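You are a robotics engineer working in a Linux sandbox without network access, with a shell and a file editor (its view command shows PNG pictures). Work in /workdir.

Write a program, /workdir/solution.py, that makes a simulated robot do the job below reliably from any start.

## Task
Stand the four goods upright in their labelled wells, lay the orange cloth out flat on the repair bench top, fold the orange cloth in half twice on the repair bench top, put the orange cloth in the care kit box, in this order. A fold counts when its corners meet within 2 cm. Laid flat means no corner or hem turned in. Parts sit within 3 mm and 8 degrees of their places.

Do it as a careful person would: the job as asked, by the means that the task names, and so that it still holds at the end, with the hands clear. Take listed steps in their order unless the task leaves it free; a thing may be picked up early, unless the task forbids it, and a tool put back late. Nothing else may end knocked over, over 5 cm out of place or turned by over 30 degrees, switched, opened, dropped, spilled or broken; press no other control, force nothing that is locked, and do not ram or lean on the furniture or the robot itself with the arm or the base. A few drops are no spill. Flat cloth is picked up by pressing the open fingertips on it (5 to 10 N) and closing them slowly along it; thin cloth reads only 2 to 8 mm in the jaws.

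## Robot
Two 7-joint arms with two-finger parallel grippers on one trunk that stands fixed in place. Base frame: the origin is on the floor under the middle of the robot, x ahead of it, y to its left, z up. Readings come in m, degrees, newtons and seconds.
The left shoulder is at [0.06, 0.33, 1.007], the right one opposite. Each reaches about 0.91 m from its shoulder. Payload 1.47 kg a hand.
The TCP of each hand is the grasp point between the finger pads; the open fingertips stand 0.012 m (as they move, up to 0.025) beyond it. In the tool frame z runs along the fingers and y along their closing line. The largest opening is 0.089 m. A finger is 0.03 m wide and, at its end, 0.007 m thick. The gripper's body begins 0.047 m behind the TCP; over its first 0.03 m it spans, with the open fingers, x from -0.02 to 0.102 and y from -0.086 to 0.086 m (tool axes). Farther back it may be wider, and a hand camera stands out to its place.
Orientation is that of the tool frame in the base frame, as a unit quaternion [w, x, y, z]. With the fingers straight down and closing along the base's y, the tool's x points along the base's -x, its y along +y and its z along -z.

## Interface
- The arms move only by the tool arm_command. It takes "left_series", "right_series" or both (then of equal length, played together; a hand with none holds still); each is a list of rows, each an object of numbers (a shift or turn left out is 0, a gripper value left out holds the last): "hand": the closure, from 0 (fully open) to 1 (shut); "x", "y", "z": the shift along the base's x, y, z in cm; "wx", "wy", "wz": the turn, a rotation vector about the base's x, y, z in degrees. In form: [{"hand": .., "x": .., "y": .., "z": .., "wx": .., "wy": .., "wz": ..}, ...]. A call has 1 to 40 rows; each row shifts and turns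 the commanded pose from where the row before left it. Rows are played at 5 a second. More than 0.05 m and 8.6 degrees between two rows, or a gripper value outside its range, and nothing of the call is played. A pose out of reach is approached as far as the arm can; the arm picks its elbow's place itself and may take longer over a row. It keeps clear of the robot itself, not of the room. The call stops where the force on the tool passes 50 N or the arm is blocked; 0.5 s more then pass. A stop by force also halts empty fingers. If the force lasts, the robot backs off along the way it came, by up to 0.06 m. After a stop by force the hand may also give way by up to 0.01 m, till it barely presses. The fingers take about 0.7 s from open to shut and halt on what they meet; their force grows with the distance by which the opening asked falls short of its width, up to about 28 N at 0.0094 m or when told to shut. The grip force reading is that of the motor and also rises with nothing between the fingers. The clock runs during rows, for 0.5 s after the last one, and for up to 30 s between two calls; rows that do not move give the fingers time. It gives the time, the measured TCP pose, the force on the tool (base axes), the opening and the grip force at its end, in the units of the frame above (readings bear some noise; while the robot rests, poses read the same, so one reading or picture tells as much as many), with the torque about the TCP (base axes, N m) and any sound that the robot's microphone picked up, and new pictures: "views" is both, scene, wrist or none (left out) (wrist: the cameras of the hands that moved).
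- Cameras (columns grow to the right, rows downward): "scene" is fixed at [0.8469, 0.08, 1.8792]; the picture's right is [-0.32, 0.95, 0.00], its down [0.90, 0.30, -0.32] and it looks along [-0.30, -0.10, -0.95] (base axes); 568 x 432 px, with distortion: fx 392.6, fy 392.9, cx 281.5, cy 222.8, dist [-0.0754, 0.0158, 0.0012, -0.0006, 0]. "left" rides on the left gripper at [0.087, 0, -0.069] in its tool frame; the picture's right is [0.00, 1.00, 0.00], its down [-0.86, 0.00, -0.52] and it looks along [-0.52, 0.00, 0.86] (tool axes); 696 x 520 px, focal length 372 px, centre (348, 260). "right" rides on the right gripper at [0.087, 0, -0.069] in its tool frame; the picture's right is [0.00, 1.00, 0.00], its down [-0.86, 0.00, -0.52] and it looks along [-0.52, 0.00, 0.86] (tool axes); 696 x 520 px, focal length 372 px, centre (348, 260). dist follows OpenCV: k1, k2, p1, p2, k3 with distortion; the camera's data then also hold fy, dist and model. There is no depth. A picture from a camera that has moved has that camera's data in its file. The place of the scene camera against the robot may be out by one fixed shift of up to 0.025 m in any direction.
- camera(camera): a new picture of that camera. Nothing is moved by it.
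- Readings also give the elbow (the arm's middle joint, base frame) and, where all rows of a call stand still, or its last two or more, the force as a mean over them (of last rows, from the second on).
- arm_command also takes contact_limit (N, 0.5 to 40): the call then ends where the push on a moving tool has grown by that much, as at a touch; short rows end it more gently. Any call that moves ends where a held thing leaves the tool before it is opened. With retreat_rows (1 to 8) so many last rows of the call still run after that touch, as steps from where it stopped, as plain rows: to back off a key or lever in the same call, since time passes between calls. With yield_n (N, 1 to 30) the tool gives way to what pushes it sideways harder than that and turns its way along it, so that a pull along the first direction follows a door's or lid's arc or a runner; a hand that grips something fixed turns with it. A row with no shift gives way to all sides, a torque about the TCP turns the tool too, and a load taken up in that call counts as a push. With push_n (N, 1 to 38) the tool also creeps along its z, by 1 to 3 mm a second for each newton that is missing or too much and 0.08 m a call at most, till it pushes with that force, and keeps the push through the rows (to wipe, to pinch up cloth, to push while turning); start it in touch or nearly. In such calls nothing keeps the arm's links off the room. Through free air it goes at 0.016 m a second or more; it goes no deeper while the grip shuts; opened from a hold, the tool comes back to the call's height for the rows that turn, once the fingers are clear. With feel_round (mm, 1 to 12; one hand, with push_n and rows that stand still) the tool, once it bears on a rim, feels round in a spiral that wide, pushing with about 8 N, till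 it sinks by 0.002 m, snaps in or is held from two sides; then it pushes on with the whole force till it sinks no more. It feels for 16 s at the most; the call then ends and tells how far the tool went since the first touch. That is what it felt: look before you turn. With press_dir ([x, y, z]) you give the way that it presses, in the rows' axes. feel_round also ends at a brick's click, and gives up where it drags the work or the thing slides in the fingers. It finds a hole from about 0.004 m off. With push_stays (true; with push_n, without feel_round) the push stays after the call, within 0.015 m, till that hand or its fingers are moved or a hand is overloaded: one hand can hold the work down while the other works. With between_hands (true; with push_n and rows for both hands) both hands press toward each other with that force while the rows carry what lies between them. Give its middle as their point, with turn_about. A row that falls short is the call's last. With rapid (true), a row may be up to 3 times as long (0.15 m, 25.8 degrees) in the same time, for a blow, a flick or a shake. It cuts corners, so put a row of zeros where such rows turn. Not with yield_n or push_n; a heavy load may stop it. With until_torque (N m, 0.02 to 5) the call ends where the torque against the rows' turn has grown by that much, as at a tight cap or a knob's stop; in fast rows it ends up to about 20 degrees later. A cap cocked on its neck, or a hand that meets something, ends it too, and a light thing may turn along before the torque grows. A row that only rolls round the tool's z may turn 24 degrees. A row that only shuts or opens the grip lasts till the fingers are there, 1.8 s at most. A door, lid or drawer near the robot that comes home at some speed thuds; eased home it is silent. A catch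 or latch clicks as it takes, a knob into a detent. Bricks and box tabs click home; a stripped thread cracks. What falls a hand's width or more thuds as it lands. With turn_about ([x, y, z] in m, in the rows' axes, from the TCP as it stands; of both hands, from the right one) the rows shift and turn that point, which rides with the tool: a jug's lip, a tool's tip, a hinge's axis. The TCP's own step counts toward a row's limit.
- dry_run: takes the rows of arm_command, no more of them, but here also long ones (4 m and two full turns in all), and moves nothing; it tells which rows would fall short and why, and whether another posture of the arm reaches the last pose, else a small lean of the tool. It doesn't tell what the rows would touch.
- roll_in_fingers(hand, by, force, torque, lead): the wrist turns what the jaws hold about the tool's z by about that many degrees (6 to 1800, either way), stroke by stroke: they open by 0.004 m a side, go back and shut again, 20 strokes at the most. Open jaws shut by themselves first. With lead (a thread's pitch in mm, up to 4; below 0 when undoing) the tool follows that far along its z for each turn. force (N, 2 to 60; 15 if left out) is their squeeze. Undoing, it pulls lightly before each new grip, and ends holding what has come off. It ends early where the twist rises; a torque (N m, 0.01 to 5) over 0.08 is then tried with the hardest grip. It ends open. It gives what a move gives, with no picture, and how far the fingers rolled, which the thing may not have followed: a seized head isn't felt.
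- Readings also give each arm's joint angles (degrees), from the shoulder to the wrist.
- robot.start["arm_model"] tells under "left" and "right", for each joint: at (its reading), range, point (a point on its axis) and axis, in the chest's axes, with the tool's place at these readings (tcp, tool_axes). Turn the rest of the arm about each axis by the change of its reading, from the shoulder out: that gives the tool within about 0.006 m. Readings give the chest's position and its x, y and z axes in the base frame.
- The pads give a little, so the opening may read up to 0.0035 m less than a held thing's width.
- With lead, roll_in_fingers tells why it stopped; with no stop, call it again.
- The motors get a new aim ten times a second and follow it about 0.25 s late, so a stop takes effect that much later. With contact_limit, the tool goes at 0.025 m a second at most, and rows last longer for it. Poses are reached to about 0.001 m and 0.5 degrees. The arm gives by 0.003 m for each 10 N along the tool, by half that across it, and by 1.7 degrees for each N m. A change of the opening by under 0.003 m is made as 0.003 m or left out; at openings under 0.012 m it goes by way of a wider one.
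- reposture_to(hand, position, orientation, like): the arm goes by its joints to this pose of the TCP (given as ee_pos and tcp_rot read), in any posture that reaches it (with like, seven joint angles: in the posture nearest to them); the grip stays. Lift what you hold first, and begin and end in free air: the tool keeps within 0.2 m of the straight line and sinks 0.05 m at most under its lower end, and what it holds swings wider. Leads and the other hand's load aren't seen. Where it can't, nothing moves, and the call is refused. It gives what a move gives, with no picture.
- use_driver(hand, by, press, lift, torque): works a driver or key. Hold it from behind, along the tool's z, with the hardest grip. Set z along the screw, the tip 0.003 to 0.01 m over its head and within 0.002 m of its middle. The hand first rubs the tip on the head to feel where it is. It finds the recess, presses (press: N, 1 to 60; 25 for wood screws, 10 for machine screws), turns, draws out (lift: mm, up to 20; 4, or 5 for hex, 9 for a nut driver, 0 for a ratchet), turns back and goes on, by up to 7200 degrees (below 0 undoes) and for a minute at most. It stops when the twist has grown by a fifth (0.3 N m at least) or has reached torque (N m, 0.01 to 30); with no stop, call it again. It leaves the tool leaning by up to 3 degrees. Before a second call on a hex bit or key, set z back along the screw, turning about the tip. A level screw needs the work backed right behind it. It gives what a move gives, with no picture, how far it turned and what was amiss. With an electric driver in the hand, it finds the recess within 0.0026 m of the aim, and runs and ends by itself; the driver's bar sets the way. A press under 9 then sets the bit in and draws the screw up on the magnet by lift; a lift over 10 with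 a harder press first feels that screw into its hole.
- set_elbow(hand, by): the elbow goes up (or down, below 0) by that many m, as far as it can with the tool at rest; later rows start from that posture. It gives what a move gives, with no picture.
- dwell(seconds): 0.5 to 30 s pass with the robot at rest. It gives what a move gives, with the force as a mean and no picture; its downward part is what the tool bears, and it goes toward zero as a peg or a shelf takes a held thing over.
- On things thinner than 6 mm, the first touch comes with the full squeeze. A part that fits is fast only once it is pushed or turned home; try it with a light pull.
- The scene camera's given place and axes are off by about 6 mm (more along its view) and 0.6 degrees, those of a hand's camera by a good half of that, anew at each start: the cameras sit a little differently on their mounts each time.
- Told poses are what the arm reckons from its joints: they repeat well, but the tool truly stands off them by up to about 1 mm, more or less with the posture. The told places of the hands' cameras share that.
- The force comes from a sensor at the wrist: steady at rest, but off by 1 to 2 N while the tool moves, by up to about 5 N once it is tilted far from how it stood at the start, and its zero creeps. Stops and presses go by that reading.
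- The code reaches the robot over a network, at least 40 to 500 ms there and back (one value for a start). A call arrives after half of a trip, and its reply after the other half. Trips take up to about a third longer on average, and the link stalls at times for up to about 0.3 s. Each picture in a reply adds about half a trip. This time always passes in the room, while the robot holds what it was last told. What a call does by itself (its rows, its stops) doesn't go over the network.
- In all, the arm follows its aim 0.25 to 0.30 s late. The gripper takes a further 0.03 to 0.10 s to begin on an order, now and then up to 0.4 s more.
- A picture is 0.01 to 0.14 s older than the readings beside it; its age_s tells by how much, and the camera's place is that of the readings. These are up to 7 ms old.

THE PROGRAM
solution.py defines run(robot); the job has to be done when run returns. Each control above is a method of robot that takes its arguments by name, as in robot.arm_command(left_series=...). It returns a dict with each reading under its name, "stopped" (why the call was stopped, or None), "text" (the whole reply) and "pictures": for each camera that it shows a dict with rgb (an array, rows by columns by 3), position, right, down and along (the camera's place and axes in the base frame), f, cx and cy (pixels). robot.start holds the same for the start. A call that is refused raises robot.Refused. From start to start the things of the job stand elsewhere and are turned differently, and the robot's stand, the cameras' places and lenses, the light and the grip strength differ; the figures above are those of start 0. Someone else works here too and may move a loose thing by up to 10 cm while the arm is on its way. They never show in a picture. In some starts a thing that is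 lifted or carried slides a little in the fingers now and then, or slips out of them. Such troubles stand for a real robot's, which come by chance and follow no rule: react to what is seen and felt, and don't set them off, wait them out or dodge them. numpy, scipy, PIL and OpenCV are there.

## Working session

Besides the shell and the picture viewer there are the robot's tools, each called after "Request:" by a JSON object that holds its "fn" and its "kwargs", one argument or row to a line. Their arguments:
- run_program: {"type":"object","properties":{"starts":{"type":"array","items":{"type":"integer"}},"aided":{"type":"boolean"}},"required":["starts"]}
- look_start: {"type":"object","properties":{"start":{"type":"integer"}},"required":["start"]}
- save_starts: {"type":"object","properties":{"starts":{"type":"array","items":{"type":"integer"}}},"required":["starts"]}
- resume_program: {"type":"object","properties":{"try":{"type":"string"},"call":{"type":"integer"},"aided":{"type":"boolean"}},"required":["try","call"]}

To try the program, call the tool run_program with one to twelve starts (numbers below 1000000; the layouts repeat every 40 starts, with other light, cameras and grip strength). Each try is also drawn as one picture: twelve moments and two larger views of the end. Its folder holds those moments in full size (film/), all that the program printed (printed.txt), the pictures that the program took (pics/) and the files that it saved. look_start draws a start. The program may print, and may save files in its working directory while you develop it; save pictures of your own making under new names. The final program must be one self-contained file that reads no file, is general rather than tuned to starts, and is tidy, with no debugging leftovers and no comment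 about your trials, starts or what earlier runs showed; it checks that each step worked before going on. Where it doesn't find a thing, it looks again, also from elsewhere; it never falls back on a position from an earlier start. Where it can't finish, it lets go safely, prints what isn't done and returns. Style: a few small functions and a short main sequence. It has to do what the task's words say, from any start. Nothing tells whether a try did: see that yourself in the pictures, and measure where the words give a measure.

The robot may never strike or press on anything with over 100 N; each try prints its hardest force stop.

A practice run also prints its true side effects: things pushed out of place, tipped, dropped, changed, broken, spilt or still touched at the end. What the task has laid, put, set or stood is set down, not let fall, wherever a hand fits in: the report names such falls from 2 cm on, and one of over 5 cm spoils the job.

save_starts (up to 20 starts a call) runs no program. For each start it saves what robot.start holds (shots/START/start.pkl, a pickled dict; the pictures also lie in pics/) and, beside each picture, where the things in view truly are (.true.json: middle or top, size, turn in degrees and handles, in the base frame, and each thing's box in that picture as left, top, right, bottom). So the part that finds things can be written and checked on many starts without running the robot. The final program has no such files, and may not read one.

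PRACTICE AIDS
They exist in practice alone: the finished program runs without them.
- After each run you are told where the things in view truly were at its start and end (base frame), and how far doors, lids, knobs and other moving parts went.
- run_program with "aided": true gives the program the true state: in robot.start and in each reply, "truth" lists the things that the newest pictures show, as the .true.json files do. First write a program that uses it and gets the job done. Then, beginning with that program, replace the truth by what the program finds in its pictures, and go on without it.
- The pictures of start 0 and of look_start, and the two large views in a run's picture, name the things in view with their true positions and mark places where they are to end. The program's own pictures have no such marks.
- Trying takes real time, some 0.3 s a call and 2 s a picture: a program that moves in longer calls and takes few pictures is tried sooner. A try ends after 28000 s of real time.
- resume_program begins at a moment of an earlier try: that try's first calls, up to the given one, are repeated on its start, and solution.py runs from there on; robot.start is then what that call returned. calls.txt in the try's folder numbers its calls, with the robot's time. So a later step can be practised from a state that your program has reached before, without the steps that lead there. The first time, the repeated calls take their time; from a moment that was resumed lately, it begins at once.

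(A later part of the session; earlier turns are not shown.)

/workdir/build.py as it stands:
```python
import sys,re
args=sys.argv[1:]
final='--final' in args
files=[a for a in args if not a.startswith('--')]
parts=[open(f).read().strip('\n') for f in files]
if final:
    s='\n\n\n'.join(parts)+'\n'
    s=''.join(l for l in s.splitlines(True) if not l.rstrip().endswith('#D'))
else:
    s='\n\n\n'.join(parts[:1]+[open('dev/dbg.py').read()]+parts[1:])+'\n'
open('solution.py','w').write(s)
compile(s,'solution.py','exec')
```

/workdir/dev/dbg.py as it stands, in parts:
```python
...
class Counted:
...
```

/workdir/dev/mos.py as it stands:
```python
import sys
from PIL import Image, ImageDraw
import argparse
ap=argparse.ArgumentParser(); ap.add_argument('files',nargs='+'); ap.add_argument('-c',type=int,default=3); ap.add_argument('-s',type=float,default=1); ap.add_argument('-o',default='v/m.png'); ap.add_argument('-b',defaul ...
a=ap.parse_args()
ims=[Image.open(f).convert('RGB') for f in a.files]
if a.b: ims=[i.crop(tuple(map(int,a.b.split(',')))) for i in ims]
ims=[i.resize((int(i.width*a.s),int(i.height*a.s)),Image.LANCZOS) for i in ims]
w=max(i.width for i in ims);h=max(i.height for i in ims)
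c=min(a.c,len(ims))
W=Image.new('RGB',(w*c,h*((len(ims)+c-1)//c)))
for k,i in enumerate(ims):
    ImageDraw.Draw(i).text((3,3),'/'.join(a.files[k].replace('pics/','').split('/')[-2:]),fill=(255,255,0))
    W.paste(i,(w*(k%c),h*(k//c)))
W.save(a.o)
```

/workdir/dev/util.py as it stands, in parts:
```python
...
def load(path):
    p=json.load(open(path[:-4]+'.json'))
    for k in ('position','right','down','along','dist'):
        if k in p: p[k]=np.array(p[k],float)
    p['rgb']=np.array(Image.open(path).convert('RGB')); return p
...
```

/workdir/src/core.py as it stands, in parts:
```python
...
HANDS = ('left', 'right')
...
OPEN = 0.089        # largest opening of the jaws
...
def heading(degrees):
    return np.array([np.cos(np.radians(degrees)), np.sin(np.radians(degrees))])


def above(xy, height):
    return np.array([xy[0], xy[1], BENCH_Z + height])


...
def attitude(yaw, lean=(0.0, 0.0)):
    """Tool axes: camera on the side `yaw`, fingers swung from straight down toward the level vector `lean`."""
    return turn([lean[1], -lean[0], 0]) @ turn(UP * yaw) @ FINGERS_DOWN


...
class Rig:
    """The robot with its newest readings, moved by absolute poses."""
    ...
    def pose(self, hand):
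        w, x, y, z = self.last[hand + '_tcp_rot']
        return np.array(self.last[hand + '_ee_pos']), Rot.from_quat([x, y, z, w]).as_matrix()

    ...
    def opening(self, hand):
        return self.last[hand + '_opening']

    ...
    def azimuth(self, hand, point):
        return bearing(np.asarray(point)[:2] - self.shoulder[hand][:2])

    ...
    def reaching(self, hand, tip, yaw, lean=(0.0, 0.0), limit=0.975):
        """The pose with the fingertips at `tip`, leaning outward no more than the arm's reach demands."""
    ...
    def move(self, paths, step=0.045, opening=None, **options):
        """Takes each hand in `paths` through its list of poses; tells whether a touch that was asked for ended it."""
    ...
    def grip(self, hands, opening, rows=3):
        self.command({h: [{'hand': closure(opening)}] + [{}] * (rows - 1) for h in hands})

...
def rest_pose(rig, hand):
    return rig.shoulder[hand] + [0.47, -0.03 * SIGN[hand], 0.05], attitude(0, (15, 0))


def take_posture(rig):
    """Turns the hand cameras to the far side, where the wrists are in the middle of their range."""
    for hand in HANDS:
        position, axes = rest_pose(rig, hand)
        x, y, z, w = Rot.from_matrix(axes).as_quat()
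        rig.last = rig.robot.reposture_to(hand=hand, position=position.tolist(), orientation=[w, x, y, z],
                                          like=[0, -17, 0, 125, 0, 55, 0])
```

Request:
{"fn": "resume_program", "kwargs": {
  "try": "012_start9",
  "call": 44,
  "aided": true
}}

```text
start 9: the program ran to its end; ended at 248 s after 90 calls; force stops 0; side effects: none; picture: runs/013_start9/film.png
truly, at the start (base frame, m): screen spray middle [0.483, -0.268, 0.808], turned 173.0 degrees; green tube of cotton buds middle [0.692, -0.263, 0.801], turned 115.0 degrees; red dust brush middle [0.573, -0.313, 0.815], turned -94.0 degrees; yellow felt squeegee middle [0.568, -0.381, 0.802], turned -94.0 degrees; orange cloth middle [0.57, 0.018, 0.783], its own corners [[0.513, 0.008, 0.761], [0.555, -0.096, 0.761], [0.508, -0.031, 0.78], [0.626, 0.09, 0.761]], 20% lying open; repair bench top top [0.825, 0.26, 0.76], turned -90.0 degrees; care kit box top [0.615, 0.28, 0.764], turned -90.0 degrees; bagged phone case middle [0.587, -0.823, 0.903], turned 160.0 degrees; bagged phone case middle [0.625, -0.823, 0.903], turned 160.0 degrees; care kit box middle [0.65, 0.28, 0.773], turned -90.0 degrees; bagged phone case middle [0.663, -0.823, 0.903], turned 160.0 degrees; bagged phone case middle [0.701, -0.823, 0.903], turned 160.0 degrees
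truly, at the end (base frame, m): screen spray middle [0.483, -0.268, 0.808], turned 173.0 degrees; green tube of cotton buds middle [0.692, -0.263, 0.801], turned 115.0 degrees; red dust brush middle [0.573, -0.313, 0.815], turned -94.0 degrees; yellow felt squeegee middle [0.568, -0.381, 0.802], turned -94.0 degrees; orange cloth middle [0.619, 0.008, 0.762], its own corners [[0.467, 0.141, 0.771], [0.527, -0.094, 0.767], [0.766, -0.116, 0.773], [0.732, 0.144, 0.766]], 93% lying open; repair bench top top [0.825, 0.26, 0.76], turned -90.0 degrees; care kit box top [0.596, 0.418, 0.764], turned -101.0 degrees; goods stand middle [0.574, -0.295, 0.771], turned -94.0 degrees; care kit box middle [0.631, 0.411, 0.773], turned -101.0 degrees; phone main board middle [0.84, 0.26, 0.761], turned -78.0 degrees
truly, parts that move: heating plate knob turns from 0 (shut) to 120 (open) degrees: 0 at the start, 0 to 0 on the way, 0 at the end
```

```bash
cd /workdir; cut -d']' -f2- runs/013_start9/log.txt | sed 's/\.0,/,/g; s/\.0\]/]/g' | cut -c1-170; python dev/mos.py $(ls runs/013_start9/pics/*_right.png | tail -14) $(ls runs/013_start9/pics/*_left.png | tail -14) -c 7 -b 220,150,476,380
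```

```text
 STOP stopped in row 2 (right hand): the held thing left the tool; the commanded pose is now the measured 
 lost stopped in row 2 (right hand): the held 
 TEST (0.05, 0.02, 6, 4, 0.015) g0 0.2507 pulls [1.2, 0.3, 1.7, 2, 2.6, 0.9, 2, 4.6] open 0.9500
     2 [0.7612, 0.0024, 6.2] tip [0, 1, 6] tug [1, 1, 7] 0.0020 after [3, 27, 0]
     3 [0.7611, 0.0027, 4.3] tip [-1, -0, 2] tug [63, 49, -47] 0.0007 after [41, 42, 4]
 TEST (0.06, 0.02, 6, 5, 0.025) g0 0.2374 pulls [2.2, 1.8, 3.8, 6.8, 11] open 0.9600
     0 [0.7606, 0.0041, 4.9] tip [-2, -3, 5] tug [-3, -2, 5] 0.0020 after [-14, -3, 7]
     0 [0.7603, 0.0031, 6.3] tip [6, -7, 7] tug [5, -7, 6] 0.0044 after [-1, 6, 0]
 TEST (0.06, 0.026, 6, 5, 0.015) g0 0.2337 pulls [-0.2, -0.2, 0.2, 0.9, 3, 6.4, 10.2] open 0.9100
     0 [0.7608, 0.0024, 6.2] tip [2, -0, 0] tug [3, -1, 1] 0.0041 after [-13, -17, 0]
     9 [0.7626, 0.0031, 5.5] tip [-1, -2, 6] tug [-1, -2, 7] 0.0020 after [10, -5, 5]
 TEST (0.05, 0.012, 9, 4, 0.006) g0 0.2304 pulls [1.8, 1.2, 1.8, 3.8, 6.2, 8.6] open 0.9100
     0 [0.7609, 0.0037, 9.1] tip [-2, -4, 11] tug [-1, -1, 13] 0.0031 after [-12, -7, 9]
     0 [0.7603, 0.0037, 9.1] tip [3, -4, 1] tug [3, -4, 0] 0.0037 after [-4, -2, 0]
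 TEST (0.07, 0.02, 6, 8, 0.02) g0 0.2351 pulls [0.3, 0.6, 3, 5.6, 9.9] open 0.9300
     0 [0.7604, 0.0027, 5.4] tip [-0, 1, 4] tug [-0, 1, 3] 0.0031 after [5, -1, 6]
     7 [0.7618, 0.002, 6.2] tip [9, 9, 2] tug [9, 9, 3] 0.0020 after [21, 16, 12]
 TEST (0.04, 0.014, 9, 8, 0.02) g0 0.2339 pulls [2, 1.5, 3, 4.8, 7, 4, 5.4, 7.6] open 0.9300
     0 [0.7609, 0.0044, 9.4] tip [2, 0, 7] tug [2, 2, 13] 0.0017 after [-9, 8, 10]
     0 [0.7603, 0.0041, 9.5] tip [-1, -1, 3] tug [-5, 4, 1] 0.0020 after [-18, 9, 0]
 TEST (0.05, 0.018, 9, 8, 0.03) g0 0.2289 pulls [-0.1, -0.1, 0.8, 3.6, 6.8, 9.4] open 0.9300
     0 [0.7607, 0.0051, 9.1] tip [-3, -6, 13] tug [-4, -4, 15] 0.0020 after [-26, -6, 10]
     0 [0.7612, 0.0054, 8.5] tip [-0, 6, -1] tug [-1, 14, -11] 0.0020 after [-7, 16, 6]
```

View /workdir/v/m.png

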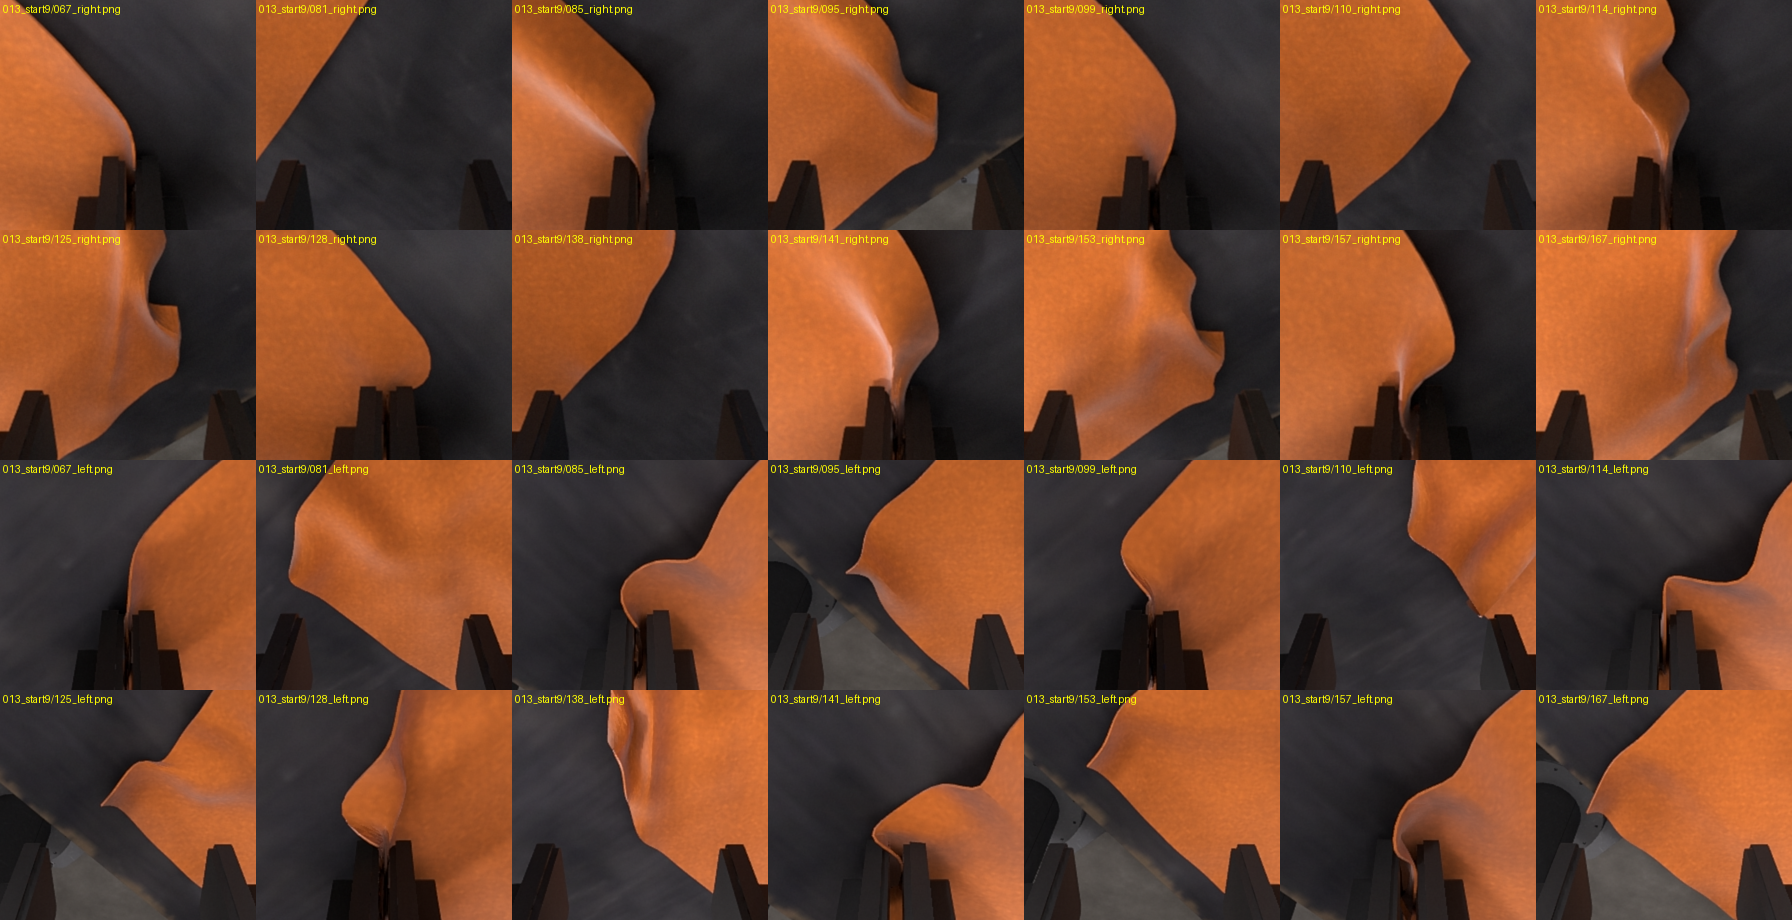

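```bash
cd /workdir
python - <<'E'
import json,pickle,numpy as np
for s in range(40):
    d=json.load(open(f'shots/{s}/pics/000_scene.true.json'))
    L=[v for v in d.values() if isinstance(v,list)][0]
    st=pickle.load(open(f'shots/{s}/start.pkl','rb'))
    o=''
    for key in ('spray','tube','brush','squee'):
        t=[t for t in L if key in t['name']]
        if not t: o+=' --';continue
        t=t[0];c=t['centre']
        o+=' %s %.2f %.2f%s'%(key[:2],c[0],c[1],' LIE%d'%t['yaw'] if t['tilt']>20 else (' up' if key in('spray','tube') and t['foot_top_z'][0]>0.762 else ''))
    print(s,o,int(t['yaw']) if t else '', [t['top'][1] for t in L if 'kit' in t['name'] and 'top' in t][0], round(st['chest position'][2],2))
E
```

```text
0  sp 0.54 -0.17 tu 0.59 -0.42 br 0.65 -0.25 sq 0.65 -0.32 -89 0.28 1.01
1  sp 0.51 -0.32 LIE-81 tu 0.50 -0.05 br 0.61 -0.34 sq 0.62 -0.41 -80 0.28 1.01
2  sp 0.53 -0.48 tu 0.55 -0.25 br 0.65 -0.42 sq 0.64 -0.49 -96 0.18 1.01
3  sp 0.66 -0.38 tu 0.62 -0.13 br 0.55 -0.33 sq 0.55 -0.40 -87 0.28 1.01
4  sp 0.56 -0.04 tu 0.54 -0.18 LIE-108 br 0.61 -0.23 sq 0.59 -0.29 -106 0.38 1.01
5  sp 0.64 -0.27 tu 0.72 -0.14 br 0.55 -0.19 sq 0.55 -0.26 -94 0.38 1.01
6  sp 0.71 -0.14 up tu 0.59 -0.15 LIE-97 br 0.67 -0.26 sq 0.67 -0.32 -94 0.28 1.01
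7  sp 0.53 -0.34 tu 0.62 -0.26 up br 0.67 -0.32 sq 0.69 -0.38 -72 0.28 1.01
8  sp 0.50 -0.32 LIE77 tu 0.66 -0.25 up br 0.61 -0.27 sq 0.60 -0.34 -100 0.28 1.01
9  sp 0.48 -0.27 tu 0.69 -0.26 br 0.57 -0.31 sq 0.57 -0.38 -94 0.28 1.01
10  sp 0.51 -0.32 tu 0.50 -0.43 br 0.64 -0.31 sq 0.68 -0.37 -61 0.28 1.01
11  sp 0.51 -0.30 tu 0.53 -0.18 br 0.62 -0.32 sq 0.62 -0.39 -90 0.28 1.01
12  sp 0.58 -0.02 LIE65 tu 0.56 -0.22 up br 0.62 -0.17 sq 0.59 -0.23 -115 0.38 1.01
13  sp 0.69 -0.28 LIE86 tu 0.58 -0.16 br 0.59 -0.35 sq 0.58 -0.41 -96 0.28 1.01
14  sp 0.69 -0.15 tu 0.50 -0.35 br 0.57 -0.33 sq 0.57 -0.40 -90 0.28 1.01
15  sp 0.69 -0.26 tu 0.51 -0.35 br 0.57 -0.38 sq 0.57 -0.45 -90 0.23 1.01
16  sp 0.60 -0.41 up tu 0.68 -0.13 br 0.56 -0.35 sq 0.56 -0.41 -88 0.28 1.01
17  sp 0.72 -0.36 up tu 0.53 -0.16 br 0.69 -0.30 sq 0.68 -0.37 -90 0.28 1.01
18  sp 0.53 -0.12 tu 0.65 -0.16 br 0.57 -0.33 sq 0.57 -0.40 -90 0.28 1.01
19  sp 0.64 -0.41 tu 0.55 -0.34 br 0.70 -0.22 sq 0.69 -0.28 -94 0.28 1.01
20  sp 0.74 -0.40 LIE-108 tu 0.52 -0.41 br 0.65 -0.37 sq 0.63 -0.44 -104 0.18 1.01
21  sp 0.69 -0.17 tu 0.63 -0.27 br 0.54 -0.27 sq 0.54 -0.34 -89 0.28 1.01
22  sp 0.61 -0.26 up tu 0.67 -0.40 br 0.57 -0.30 sq 0.57 -0.37 -88 0.28 1.01
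23  sp 0.54 -0.23 tu 0.62 -0.22 br 0.57 -0.43 sq 0.57 -0.50 -90 0.18 1.01
24  sp 0.50 -0.44 tu 0.71 -0.30 br 0.58 -0.38 sq 0.58 -0.45 -91 0.23 1.01
25  sp 0.54 -0.45 tu 0.70 -0.24 br 0.54 -0.26 sq 0.54 -0.33 -95 0.28 1.01
26  sp 0.51 -0.13 tu 0.65 -0.14 br 0.60 -0.34 sq 0.61 -0.41 -85 0.28 1.01
27  sp 0.72 -0.30 tu 0.76 -0.42 br 0.56 -0.34 sq 0.56 -0.41 -92 0.28 1.01
28  sp 0.55 -0.03 tu 0.75 -0.21 LIE62 br 0.67 -0.14 sq 0.66 -0.20 -100 0.38 1.01
29  sp 0.54 -0.30 up tu 0.53 -0.08 br 0.58 -0.30 sq 0.58 -0.37 -87 0.33 1.01
30  sp 0.49 -0.34 tu 0.72 -0.28 br 0.57 -0.34 sq 0.57 -0.40 -88 0.28 1.01
31  sp 0.53 -0.20 up tu 0.71 -0.24 br 0.56 -0.29 sq 0.55 -0.35 -99 0.28 1.01
32  sp 0.72 -0.34 LIE-110 tu 0.51 -0.20 br 0.64 -0.27 sq 0.62 -0.34 -111 0.33 1.01
33  sp 0.57 -0.30 up tu 0.50 -0.24 LIE-75 br 0.59 -0.23 sq 0.61 -0.30 -72 0.33 1.01
34  sp 0.64 -0.30 tu 0.67 -0.07 LIE107 br 0.60 -0.15 sq 0.62 -0.21 -75 0.38 1.01
35  sp 0.78 -0.46 LIE62 tu 0.68 -0.21 up br 0.66 -0.33 sq 0.67 -0.39 -83 0.28 1.01
36  sp 0.50 -0.33 tu 0.67 -0.43 br 0.58 -0.34 sq 0.58 -0.41 -91 0.23 1.01
37  sp 0.51 -0.27 tu 0.59 -0.36 up br 0.63 -0.28 sq 0.62 -0.35 -93 0.28 1.01
38  sp 0.51 -0.29 tu 0.63 -0.14 br 0.57 -0.33 sq 0.57 -0.40 -90 0.28 1.01
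39  sp 0.71 -0.09 tu 0.49 -0.33 br 0.57 -0.28 sq 0.57 -0.35 -90 0.33 1.01
```

```bash
cd /workdir && cat > dev/t4.py <<'E'
import pickle
def run(robot):
    rig = Rig(Counted(robot)); T0=robot.start['truth']; D=[]
    def get(n): return [t for t in T0 if n in t['name']][0]
    def shot(h,tag):
        r=rig.robot.camera(camera=h); D.append(dict(tag=tag,hand=h,pic=r['pictures'][h],truth=r['truth'],pose={k:rig.pose(k) for k in HANDS},opening={k:rig.opening(k) for k in HANDS}))
    def go(h,xy,height,yaw,lean,opening=OPEN):
        rig.move({h:[rig.reaching(h,above(xy,height),yaw,lean*heading(yaw))]},opening=opening)
    take_posture(rig)
    by=get('care kit')['top'][1]
    go('left',(0.62,by),0.33,0,28); shot('left','boxhigh')
    go('left',(0.63,by),0.06,0,31); shot('left','fopen')
    rig.grip(['left'],0.03,5); shot('left','fmid')
    rig.grip(['left'],0,5); shot('left','fshut')
    go('left',(0.70,by),0.08,0,31); shot('left','wells')
    go('left',(0.71,by),0.13,0,31); shot('left','wells2')
    go('left',(0.71,by+0.03),0.13,-50,31); shot('left','wells3')
    go('left',(0.62,by-0.3),0.3,-20,35); shot('left','lsurvey')
    rig.move({'left':[rest_pose(rig,'left')]})
    for y in (-0.42,-0.66):
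        go('right',(0.62,by+y),0.3,0,28); shot('right','survey')
    for n in ('spray','tube','brush','squee'):
        c=np.array(get(n)['centre'][:2]); az=rig.azimuth('right',c)
        for s in (-1,1):
            go('right',c-0.07*heading(az)+s*0.07*heading(az+90),0.14,az,28); shot('right',n)
    if abs(get('spray')['centre'][1]+0.165)<0.002:
        rig.move({'right':[rest_pose(rig,'right')]})
        rig.move({'left':[(np.array([0.5,0.25,0.92]),attitude(0))],'right':[(np.array([0.5,-0.03,0.95]),attitude(90,(0,100)))]})
        shot('right','side')
        rig.move({'left':[(np.array([0.5,0.25,0.92]),attitude(90))]})
        for o in (OPEN,0.06,0.03,0.0):
            rig.grip(['left'],o,5); shot('right','side')
    pickle.dump(dict(D=D,T0=T0,start=robot.start),open('data.pkl','wb'))
E
python build.py src/core.py dev/t4.py
```

```text
(no output)
```

Request:
{"fn": "run_program", "kwargs": {
  "starts": [0,1,6,8,12,16,20,28,33,35],
  "aided": true
}}

```text
start 0: the program ran to its end; ended at 90 s after 51 calls; force stops 0; side effects: none; picture: runs/014_start0/film.png
truly, at the start (base frame, m): screen spray middle [0.541, -0.165, 0.808], turned -173.0 degrees; green tube of cotton buds middle [0.593, -0.424, 0.801], turned 177.0 degrees; red dust brush middle [0.646, -0.253, 0.815], turned -89.0 degrees; yellow felt squeegee middle [0.646, -0.321, 0.802], turned -89.0 degrees; orange cloth middle [0.58, 0.022, 0.783], its own corners [[0.541, 0.015, 0.761], [0.585, -0.088, 0.761], [0.517, -0.04, 0.761], [0.646, 0.075, 0.768]], 20% lying open; repair bench top top [0.825, 0.26, 0.76], turned -90.0 degrees; care kit box top [0.615, 0.28, 0.764], turned -90.0 degrees; bagged phone case middle [0.587, -0.823, 0.903], turned 160.0 degrees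; care kit box middle [0.65, 0.28, 0.773], turned -90.0 degrees; bagged phone case middle [0.625, -0.823, 0.903], turned 160.0 degrees; bagged phone case middle [0.663, -0.823, 0.903], turned 160.0 degrees
truly, at the end (base frame, m): screen spray middle [0.541, -0.165, 0.808], turned -173.0 degrees; green tube of cotton buds middle [0.593, -0.424, 0.801], turned 177.0 degrees; red dust brush middle [0.646, -0.253, 0.815], turned -89.0 degrees; yellow felt squeegee middle [0.646, -0.321, 0.802], turned -89.0 degrees; orange cloth middle [0.58, 0.022, 0.783], its own corners [[0.541, 0.015, 0.761], [0.585, -0.088, 0.761], [0.517, -0.04, 0.761], [0.646, 0.075, 0.768]], 20% lying open; repair bench top top [0.825, 0.26, 0.76], turned -90.0 degrees; care kit box top [0.615, 0.28, 0.764], turned -90.0 degrees; care kit box middle [0.65, 0.28, 0.773], turned -90.0 degrees; goods stand middle [0.646, -0.235, 0.771], turned -89.0 degrees; phone main board middle [0.84, 0.26, 0.761], turned -78.0 degrees; job card middle [0.795, 0.5, 0.76], turned -90.0 degrees; screen cleaning sponge middle [0.9, 0.39, 0.77]
truly, parts that move: holder clamp knob turns from 0 (shut) to 5400 (open) degrees: 0 at the start, 0 to 0 on the way, 0 at the end

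start 1: the program ran to its end; ended at 56 s after 39 calls; force stops 0; side effects: none; picture: runs/014_start1/film.png
truly, at the start (base frame, m): screen spray middle [0.511, -0.315, 0.774], turned -81.0 degrees; green tube of cotton buds middle [0.5, -0.048, 0.801], turned -177.0 degrees; red dust brush middle [0.61, -0.34, 0.815], turned -80.0 degrees; yellow felt squeegee middle [0.621, -0.407, 0.802], turned -80.0 degrees; orange cloth middle [0.637, -0.002, 0.783], its own corners [[0.583, 0.002, 0.761], [0.628, -0.087, 0.761], [0.57, -0.048, 0.787], [0.708, 0.074, 0.761]], 20% lying open; repair bench top top [0.825, 0.26, 0.76], turned -90.0 degrees; care kit box top [0.615, 0.28, 0.764], turned -90.0 degrees; goods stand middle [0.607, -0.322, 0.771], turned -80.0 degrees; care kit box middle [0.65, 0.28, 0.773], turned -90.0 degrees
truly, at the end (base frame, m): screen spray middle [0.511, -0.315, 0.774], turned -81.0 degrees; green tube of cotton buds middle [0.5, -0.048, 0.801], turned -177.0 degrees; red dust brush middle [0.61, -0.34, 0.815], turned -80.0 degrees; yellow felt squeegee middle [0.621, -0.407, 0.802], turned -80.0 degrees; orange cloth middle [0.637, -0.002, 0.783], its own corners [[0.583, 0.002, 0.761], [0.628, -0.087, 0.761], [0.57, -0.048, 0.787], [0.708, 0.074, 0.761]], 20% lying open; repair bench top top [0.825, 0.26, 0.76], turned -90.0 degrees; care kit box top [0.615, 0.28, 0.764], turned -90.0 degrees; goods stand middle [0.607, -0.322, 0.771], turned -80.0 degrees; care kit box middle [0.65, 0.28, 0.773], turned -90.0 degrees; holder clamp knob middle [0.914, -0.447, 0.767], turned to 0.0 degrees (shut 0.0, open 5400.0); phone main board middle [0.84, 0.26, 0.761], turned -78.0 degrees; job card middle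 [0.795, 0.5, 0.76], turned -90.0 degrees
truly, parts that move: heating plate knob turns from 0 (shut) to 120 (open) degrees: 0 at the start, 0 to 0 on the way, 0 at the end; holder clamp knob turns from 0 (shut) to 5400 (open) degrees: 0 at the start, 0 to 0 on the way, 0 at the end

start 6: the program ran to its end; ended at 51 s after 39 calls; force stops 0; side effects: none; picture: runs/014_start6/film.png
truly, at the start (base frame, m): screen spray middle [0.711, -0.14, 0.814], turned -67.0 degrees; green tube of cotton buds middle [0.591, -0.147, 0.771], turned -97.0 degrees; red dust brush middle [0.671, -0.256, 0.815], turned -94.0 degrees; yellow felt squeegee middle [0.667, -0.324, 0.802], turned -94.0 degrees; orange cloth middle [0.583, 0.032, 0.784], its own corners [[0.537, 0.027, 0.761], [0.597, -0.037, 0.761], [0.516, -0.022, 0.761], [0.568, 0.155, 0.769]], 20% lying open; repair bench top top [0.825, 0.26, 0.76], turned -90.0 degrees; care kit box top [0.615, 0.28, 0.764], turned -90.0 degrees; bagged phone case middle [0.587, -0.823, 0.903], turned 160.0 degrees; bagged phone case middle [0.625, -0.823, 0.903], turned 160.0 degrees; bagged phone case middle [0.663, -0.823, 0.903], turned 160.0 degrees; bagged phone case middle [0.701, -0.823, 0.903], turned 160.0 degrees; bagged phone case middle [0.755, -0.823, 0.901], turned 160.0 degrees; care kit box middle [0.65, 0.28, 0.773], turned -90.0 degrees; bagged phone case middle [0.809, -0.823, 0.901], turned 160.0 degrees
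truly, at the end (base frame, m): screen spray middle [0.711, -0.14, 0.814], turned -67.0 degrees; green tube of cotton buds middle [0.591, -0.147, 0.771], turned -97.0 degrees; red dust brush middle [0.671, -0.256, 0.815], turned -94.0 degrees; yellow felt squeegee middle [0.667, -0.324, 0.802], turned -94.0 degrees; orange cloth middle [0.583, 0.032, 0.784], its own corners [[0.537, 0.027, 0.761], [0.597, -0.037, 0.761], [0.516, -0.022, 0.761], [0.568, 0.155, 0.769]], 20% lying open; repair bench top top [0.825, 0.26, 0.76], turned -90.0 degrees; care kit box top [0.615, 0.28, 0.764], turned -90.0 degrees; goods stand middle [0.672, -0.238, 0.771], turned -94.0 degrees; care kit box middle [0.65, 0.28, 0.773], turned -90.0 degrees; phone main board middle [0.84, 0.26, 0.761], turned -78.0 degrees; job card middle [0.795, 0.5, 0.76], turned -90.0 degrees
truly, parts that move: heating plate knob turns from 0 (shut) to 120 (open) degrees: 0 at the start, 0 to 0 on the way, 0 at the end; holder clamp knob turns from 0 (shut) to 5400 (open) degrees: 0 at the start, 0 to 0 on the way, 0 at the end; holder jaw slides from 0 (shut) to 45 (open) mm: 0 at the start, 0 to 0 on the way, 0 at the end

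start 8: the program ran to its end; ended at 61 s after 39 calls; force stops 0; side effects: none; picture: runs/014_start8/film.png
truly, at the start (base frame, m): screen spray middle [0.503, -0.323, 0.774], turned 77.0 degrees; green tube of cotton buds middle [0.659, -0.248, 0.807], turned -111.0 degrees; red dust brush middle [0.611, -0.268, 0.815], turned -100.0 degrees; yellow felt squeegee middle [0.599, -0.335, 0.802], turned -100.0 degrees; orange cloth middle [0.578, -0.036, 0.78], its own corners [[0.52, -0.041, 0.761], [0.581, -0.135, 0.761], [0.531, -0.029, 0.765], [0.589, 0.086, 0.761]], 21% lying open; repair bench top top [0.825, 0.26, 0.76], turned -90.0 degrees; care kit box top [0.615, 0.28, 0.764], turned -90.0 degrees; goods stand middle [0.614, -0.25, 0.771], turned -100.0 degrees; care kit box middle [0.65, 0.28, 0.773], turned -90.0 degrees
truly, at the end (base frame, m): screen spray middle [0.503, -0.323, 0.774], turned 77.0 degrees; green tube of cotton buds middle [0.659, -0.248, 0.807], turned -111.0 degrees; red dust brush middle [0.611, -0.268, 0.815], turned -100.0 degrees; yellow felt squeegee middle [0.599, -0.335, 0.802], turned -100.0 degrees; orange cloth middle [0.578, -0.036, 0.78], its own corners [[0.52, -0.041, 0.761], [0.581, -0.135, 0.761], [0.531, -0.029, 0.765], [0.589, 0.086, 0.761]], 21% lying open; repair bench top top [0.825, 0.26, 0.76], turned -90.0 degrees; care kit box top [0.615, 0.28, 0.764], turned -90.0 degrees; goods stand middle [0.614, -0.25, 0.771], turned -100.0 degrees; care kit box middle [0.65, 0.28, 0.773], turned -90.0 degrees; phone main board middle [0.84, 0.26, 0.761], turned -78.0 degrees; job card middle [0.795, 0.5, 0.76], turned -90.0 degrees
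truly, parts that move: heating plate knob turns from 0 (shut) to 120 (open) degrees: 0 at the start, 0 to 0 on the way, 0 at the end; holder clamp knob turns from 0 (shut) to 5400 (open) degrees: 0 at the start, 0 to 0 on the way, 0 at the end; holder jaw slides from 0 (shut) to 45 (open) mm: 0 at the start, 0 to 0 on the way, 0 at the end

start 12: the program ran to its end; ended at 51 s after 39 calls; force stops 0; side effects: none; picture: runs/014_start12/film.png
truly, at the start (base frame, m): screen spray middle [0.578, -0.021, 0.774], turned 65.0 degrees; green tube of cotton buds middle [0.562, -0.221, 0.807], turned -134.0 degrees; red dust brush middle [0.619, -0.171, 0.815], turned -115.0 degrees; yellow felt squeegee middle [0.591, -0.233, 0.802], turned -115.0 degrees; orange cloth middle [0.651, 0.117, 0.782], its own corners [[0.601, 0.127, 0.763], [0.643, 0.03, 0.761], [0.601, 0.086, 0.763], [0.682, 0.232, 0.761]], 23% lying open; repair bench top top [0.825, 0.36, 0.76], turned -90.0 degrees; care kit box top [0.615, 0.38, 0.764], turned -90.0 degrees; bagged phone case middle [0.587, -0.723, 0.903], turned 160.0 degrees; bagged phone case middle [0.625, -0.723, 0.903], turned 160.0 degrees; bagged phone case middle [0.663, -0.723, 0.903], turned 160.0 degrees; bagged phone case middle [0.701, -0.723, 0.903], turned 160.0 degrees; bagged phone case middle [0.755, -0.723, 0.901], turned 160.0 degrees
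truly, at the end (base frame, m): screen spray middle [0.578, -0.021, 0.774], turned 65.0 degrees; green tube of cotton buds middle [0.562, -0.221, 0.807], turned -134.0 degrees; red dust brush middle [0.619, -0.171, 0.815], turned -115.0 degrees; yellow felt squeegee middle [0.591, -0.233, 0.802], turned -115.0 degrees; orange cloth middle [0.651, 0.117, 0.782], its own corners [[0.601, 0.127, 0.763], [0.643, 0.03, 0.761], [0.601, 0.086, 0.763], [0.682, 0.232, 0.761]], 23% lying open; repair bench top top [0.825, 0.36, 0.76], turned -90.0 degrees; care kit box top [0.615, 0.38, 0.764], turned -90.0 degrees; goods stand middle [0.627, -0.155, 0.771], turned -115.0 degrees; care kit box middle [0.65, 0.38, 0.773], turned -90.0 degrees; phone main board middle [0.84, 0.36, 0.761], turned -78.0 degrees
truly, parts that move: holder clamp knob turns from 0 (shut) to 5400 (open) degrees: 0 at the start, 0 to 0 on the way, 0 at the end

start 16: the program ran to its end; ended at 52 s after 39 calls; force stops 0; side effects: none; picture: runs/014_start16/film.png
truly, at the start (base frame, m): screen spray middle [0.605, -0.413, 0.814], turned -103.0 degrees; green tube of cotton buds middle [0.675, -0.134, 0.801], turned -55.0 degrees; red dust brush middle [0.56, -0.346, 0.815], turned -88.0 degrees; yellow felt squeegee middle [0.562, -0.414, 0.802], turned -88.0 degrees; orange cloth middle [0.647, 0.046, 0.783], its own corners [[0.605, 0.036, 0.761], [0.66, -0.052, 0.761], [0.59, -0.006, 0.761], [0.676, 0.148, 0.761]], 23% lying open; repair bench top top [0.825, 0.26, 0.76], turned -90.0 degrees; care kit box top [0.615, 0.28, 0.764], turned -90.0 degrees; goods stand middle [0.559, -0.328, 0.771], turned -88.0 degrees
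truly, at the end (base frame, m): screen spray middle [0.605, -0.413, 0.814], turned -103.0 degrees; green tube of cotton buds middle [0.675, -0.134, 0.801], turned -55.0 degrees; red dust brush middle [0.56, -0.346, 0.815], turned -88.0 degrees; yellow felt squeegee middle [0.562, -0.414, 0.802], turned -88.0 degrees; orange cloth middle [0.647, 0.046, 0.783], its own corners [[0.605, 0.036, 0.761], [0.66, -0.052, 0.761], [0.59, -0.006, 0.761], [0.676, 0.148, 0.761]], 23% lying open; repair bench top top [0.825, 0.26, 0.76], turned -90.0 degrees; care kit box top [0.615, 0.28, 0.764], turned -90.0 degrees; goods stand middle [0.559, -0.328, 0.771], turned -88.0 degrees; care kit box middle [0.65, 0.28, 0.773], turned -90.0 degrees; phone main board middle [0.84, 0.26, 0.761], turned -78.0 degrees; job card middle [0.795, 0.5, 0.76], turned -90.0 degrees
truly, parts that move: heating plate knob turns from 0 (shut) to 120 (open) degrees: 0 at the start, 0 to 0 on the way, 0 at the end; holder clamp knob turns from 0 (shut) to 5400 (open) degrees: 0 at the start, 0 to 0 on the way, 0 at the end; tweezers leg turns from 0 (shut) to 5 (open) degrees: -0 at the start, -0 to -0 on the way, -0 at the end

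start 20: the program ran to its end; ended at 61 s after 39 calls; force stops 0; side effects: none; picture: runs/014_start20/film.png
truly, at the start (base frame, m): screen spray middle [0.736, -0.403, 0.774], turned -108.0 degrees; green tube of cotton buds middle [0.516, -0.411, 0.801], turned 39.0 degrees; red dust brush middle [0.648, -0.37, 0.815], turned -104.0 degrees; yellow felt squeegee middle [0.631, -0.436, 0.802], turned -104.0 degrees; orange cloth middle [0.664, -0.144, 0.779], its own corners [[0.612, -0.174, 0.761], [0.699, -0.201, 0.761], [0.638, -0.209, 0.794], [0.639, -0.017, 0.761]], 20% lying open; repair bench top top [0.825, 0.16, 0.76], turned -90.0 degrees; care kit box top [0.615, 0.18, 0.764], turned -90.0 degrees; care kit box middle [0.65, 0.18, 0.773], turned -90.0 degrees; goods stand middle [0.652, -0.353, 0.771], turned -104.0 degrees
truly, at the end (base frame, m): screen spray middle [0.736, -0.403, 0.774], turned -108.0 degrees; green tube of cotton buds middle [0.516, -0.411, 0.801], turned 39.0 degrees; red dust brush middle [0.648, -0.37, 0.815], turned -104.0 degrees; yellow felt squeegee middle [0.631, -0.436, 0.802], turned -104.0 degrees; orange cloth middle [0.664, -0.144, 0.779], its own corners [[0.612, -0.174, 0.761], [0.699, -0.201, 0.761], [0.638, -0.209, 0.794], [0.639, -0.017, 0.761]], 20% lying open; repair bench top top [0.825, 0.16, 0.76], turned -90.0 degrees; care kit box top [0.615, 0.18, 0.764], turned -90.0 degrees; goods stand middle [0.652, -0.353, 0.771], turned -104.0 degrees; care kit box middle [0.65, 0.18, 0.773], turned -90.0 degrees; job card middle [0.795, 0.4, 0.76], turned -90.0 degrees; holder clamp knob middle [0.914, -0.547, 0.767], turned to 0.0 degrees (shut 0.0, open 5400.0); phone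 main board middle [0.84, 0.16, 0.761], turned -78.0 degrees
truly, parts that move: holder clamp knob turns from 0 (shut) to 5400 (open) degrees: 0 at the start, 0 to 0 on the way, 0 at the end; holder jaw slides from 0 (shut) to 45 (open) mm: 0 at the start, 0 to 0 on the way, 0 at the end; tweezers leg turns from 0 (shut) to 5 (open) degrees: -0 at the start, -0 to -0 on the way, -0 at the end

start 28: the program ran to its end; ended at 50 s after 39 calls; force stops 0; side effects: none; picture: runs/014_start28/film.png
truly, at the start (base frame, m): screen spray middle [0.552, -0.033, 0.808], turned 142.0 degrees; green tube of cotton buds middle [0.747, -0.215, 0.771], turned 62.0 degrees; red dust brush middle [0.668, -0.137, 0.815], turned -100.0 degrees; yellow felt squeegee middle [0.656, -0.204, 0.802], turned -100.0 degrees; orange cloth middle [0.633, 0.102, 0.783], its own corners [[0.59, 0.085, 0.761], [0.68, 0.042, 0.761], [0.623, 0.052, 0.831], [0.63, 0.22, 0.761]], 21% lying open; repair bench top top [0.825, 0.36, 0.76], turned -90.0 degrees; care kit box top [0.615, 0.38, 0.764], turned -90.0 degrees; bagged phone case middle [0.587, -0.723, 0.903], turned 160.0 degrees; bagged phone case middle [0.625, -0.723, 0.903], turned 160.0 degrees; bagged phone case middle [0.663, -0.723, 0.903], turned 160.0 degrees; bagged phone case middle [0.701, -0.723, 0.903], turned 160.0 degrees; bagged phone case middle [0.755, -0.723, 0.901], turned 160.0 degrees; bagged phone case middle [0.809, -0.723, 0.901], turned 160.0 degrees; bagged phone case middle [0.861, -0.723, 0.903], turned 160.0 degrees
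truly, at the end (base frame, m): screen spray middle [0.552, -0.033, 0.808], turned 142.0 degrees; green tube of cotton buds middle [0.747, -0.215, 0.771], turned 62.0 degrees; red dust brush middle [0.668, -0.137, 0.815], turned -100.0 degrees; yellow felt squeegee middle [0.656, -0.204, 0.802], turned -100.0 degrees; orange cloth middle [0.633, 0.102, 0.783], its own corners [[0.59, 0.085, 0.761], [0.68, 0.042, 0.761], [0.623, 0.052, 0.831], [0.63, 0.22, 0.761]], 21% lying open; repair bench top top [0.825, 0.36, 0.76], turned -90.0 degrees; care kit box top [0.615, 0.38, 0.764], turned -90.0 degrees; goods stand middle [0.671, -0.119, 0.771], turned -100.0 degrees; care kit box middle [0.65, 0.38, 0.773], turned -90.0 degrees; holder clamp knob middle [0.914, -0.347, 0.767], turned to 0.0 degrees (shut 0.0, open 5400.0); phone main board middle [0.84, 0.36, 0.761], turned -78.0 degrees
truly, parts that move: heating plate knob turns from 0 (shut) to 120 (open) degrees: 0 at the start, 0 to 0 on the way, 0 at the end; holder clamp knob turns from 0 (shut) to 5400 (open) degrees: 0 at the start, 0 to 0 on the way, 0 at the end; holder jaw slides from 0 (shut) to 45 (open) mm: 0 at the start, 0 to 0 on the way, 0 at the end; tweezers leg turns from 0 (shut) to 5 (open) degrees: -0 at the start, -0 to -0 on the way, -0 at the end

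start 33: the program ran to its end; ended at 64 s after 39 calls; force stops 0; side effects: none; picture: runs/014_start33/film.png
truly, at the start (base frame, m): screen spray middle [0.573, -0.298, 0.814], turned 22.0 degrees; green tube of cotton buds middle [0.502, -0.242, 0.771], turned -75.0 degrees; red dust brush middle [0.591, -0.235, 0.815], turned -72.0 degrees; yellow felt squeegee middle [0.612, -0.3, 0.802], turned -72.0 degrees; orange cloth middle [0.619, 0.013, 0.78], its own corners [[0.571, 0.011, 0.761], [0.632, -0.056, 0.761], [0.571, -0.025, 0.8], [0.626, 0.159, 0.762]], 21% lying open; repair bench top top [0.825, 0.31, 0.76], turned -90.0 degrees; care kit box top [0.615, 0.33, 0.764], turned -90.0 degrees; goods stand middle [0.585, -0.218, 0.771], turned -72.0 degrees; care kit box middle [0.65, 0.33, 0.773], turned -90.0 degrees
truly, at the end (base frame, m): screen spray middle [0.573, -0.298, 0.814], turned 22.0 degrees; green tube of cotton buds middle [0.502, -0.242, 0.771], turned -75.0 degrees; red dust brush middle [0.591, -0.235, 0.815], turned -72.0 degrees; yellow felt squeegee middle [0.612, -0.3, 0.802], turned -72.0 degrees; orange cloth middle [0.619, 0.013, 0.78], its own corners [[0.571, 0.011, 0.761], [0.632, -0.056, 0.761], [0.571, -0.025, 0.8], [0.626, 0.159, 0.762]], 21% lying open; repair bench top top [0.825, 0.31, 0.76], turned -90.0 degrees; care kit box top [0.615, 0.33, 0.764], turned -90.0 degrees; goods stand middle [0.585, -0.218, 0.771], turned -72.0 degrees; care kit box middle [0.65, 0.33, 0.773], turned -90.0 degrees; phone main board middle [0.84, 0.31, 0.761], turned -78.0 degrees; holder clamp knob middle [0.914, -0.397, 0.767], turned to 0.0 degrees (shut 0.0, open 5400.0)
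truly, parts that move: heating plate knob turns from 0 (shut) to 120 (open) degrees: 0 at the start, 0 to 0 on the way, 0 at the end; holder clamp knob turns from 0 (shut) to 5400 (open) degrees: 0 at the start, 0 to 0 on the way, 0 at the end

start 35: the program ran to its end; ended at 60 s after 39 calls; force stops 0; side effects: none; picture: runs/014_start35/film.png
truly, at the start (base frame, m): screen spray middle [0.78, -0.459, 0.774], turned 62.0 degrees; green tube of cotton buds middle [0.684, -0.206, 0.807], turned -97.0 degrees; red dust brush middle [0.66, -0.326, 0.815], turned -83.0 degrees; yellow felt squeegee middle [0.669, -0.394, 0.802], turned -83.0 degrees; orange cloth middle [0.657, -0.007, 0.779], its own corners [[0.599, -0.009, 0.761], [0.65, -0.094, 0.761], [0.592, -0.036, 0.789], [0.724, 0.097, 0.761]], 22% lying open; repair bench top top [0.825, 0.26, 0.76], turned -90.0 degrees; care kit box top [0.615, 0.28, 0.764], turned -90.0 degrees; bagged phone case middle [0.587, -0.823, 0.903], turned 160.0 degrees; bagged phone case middle [0.625, -0.823, 0.903], turned 160.0 degrees; care kit box middle [0.65, 0.28, 0.773], turned -90.0 degrees; bagged phone case middle [0.663, -0.823, 0.903], turned 160.0 degrees
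truly, at the end (base frame, m): screen spray middle [0.78, -0.459, 0.774], turned 62.0 degrees; green tube of cotton buds middle [0.684, -0.206, 0.807], turned -97.0 degrees; red dust brush middle [0.66, -0.326, 0.815], turned -83.0 degrees; yellow felt squeegee middle [0.669, -0.394, 0.802], turned -83.0 degrees; orange cloth middle [0.657, -0.007, 0.779], its own corners [[0.599, -0.009, 0.761], [0.65, -0.094, 0.761], [0.592, -0.036, 0.789], [0.724, 0.097, 0.761]], 22% lying open; repair bench top top [0.825, 0.26, 0.76], turned -90.0 degrees; care kit box top [0.615, 0.28, 0.764], turned -90.0 degrees; goods stand middle [0.658, -0.308, 0.771], turned -83.0 degrees; care kit box middle [0.65, 0.28, 0.773], turned -90.0 degrees; holder clamp knob middle [0.914, -0.447, 0.767], turned to 0.0 degrees (shut 0.0, open 5400.0); phone main board middle [0.84, 0.26, 0.761], turned -78.0 degrees; holder jaw middle [0.991, -0.443, 0.775], slid to 0.0 (shut 0.0, open 0.045); job card middle [0.795, 0.5, 0.76], turned -90.0 degrees; circuit board holder middle [1.001, -0.443, 0.769], turned -90.0 degrees
truly, parts that move: heating plate knob turns from 0 (shut) to 120 (open) degrees: 0 at the start, 0 to 0 on the way, 0 at the end; holder clamp knob turns from 0 (shut) to 5400 (open) degrees: 0 at the start, 0 to 0 on the way, 0 at the end; holder jaw slides from 0 (shut) to 45 (open) mm: 0 at the start, 0 to 0 on the way, 0 at the end; tweezers leg turns from 0 (shut) to 5 (open) degrees: -0 at the start, -0 to -0 on the way, -0 at the end
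```

```bash
cd /workdir && cat > dev/d14.py <<'E'
import pickle,numpy as np,cv2,glob
S=[0,1,6,8,12,16,20,28,33,35]
def load(s): return pickle.load(open(f'/workdir/runs/014_start{s}/data.pkl','rb'))
def shots(d,tag): return [x for x in d['D'] if x['tag']==tag]
def mosaic(ims,c,out='v/m.png'):
    h=max(i.shape[0] for i in ims);w=max(i.shape[1] for i in ims)
    W=np.zeros((h*((len(ims)+c-1)//c),w*c,3),np.uint8)
    for k,i in enumerate(ims):
        if i.ndim==2: i=np.dstack([i]*3)
        W[h*(k//c):h*(k//c)+i.shape[0],w*(k%c):w*(k%c)+i.shape[1]]=i
    cv2.imwrite(out,W[...,::-1])
E
python - <<'E'
import sys; sys.path.insert(0,'dev')
from d14 import *
d=load(0)
for x in shots(d,'side'): print(x['pic']['position'],x['pic']['along'],x['pose']['left'][0],x['opening'])
mosaic([x['pic']['rgb'][:420,100:600] for x in shots(d,'side')]+[shots(d,'wells')[0]['pic']['rgb'][:420,100:600]],3)
E
```

```text
[ 0.5008 -0.1136  1.0239] [-0.0035  0.9335 -0.3587] [0.4991 0.2497 0.9208] {'left': 0.0889, 'right': 0.0889}
[ 0.5007 -0.1137  1.0239] [-0.0035  0.9333 -0.359 ] [0.5003 0.2495 0.92  ] {'left': 0.0889, 'right': 0.0889}
[ 0.5007 -0.1137  1.0239] [-0.0035  0.9333 -0.359 ] [0.5003 0.2495 0.92  ] {'left': 0.0601, 'right': 0.0889}
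[ 0.5007 -0.1137  1.0239] [-0.0035  0.9333 -0.359 ] [0.5003 0.2495 0.92  ] {'left': 0.0299, 'right': 0.0889}
[ 0.5007 -0.1137  1.0239] [-0.0035  0.9333 -0.359 ] [0.5003 0.2495 0.92  ] {'left': 0.0, 'right': 0.0889}
```

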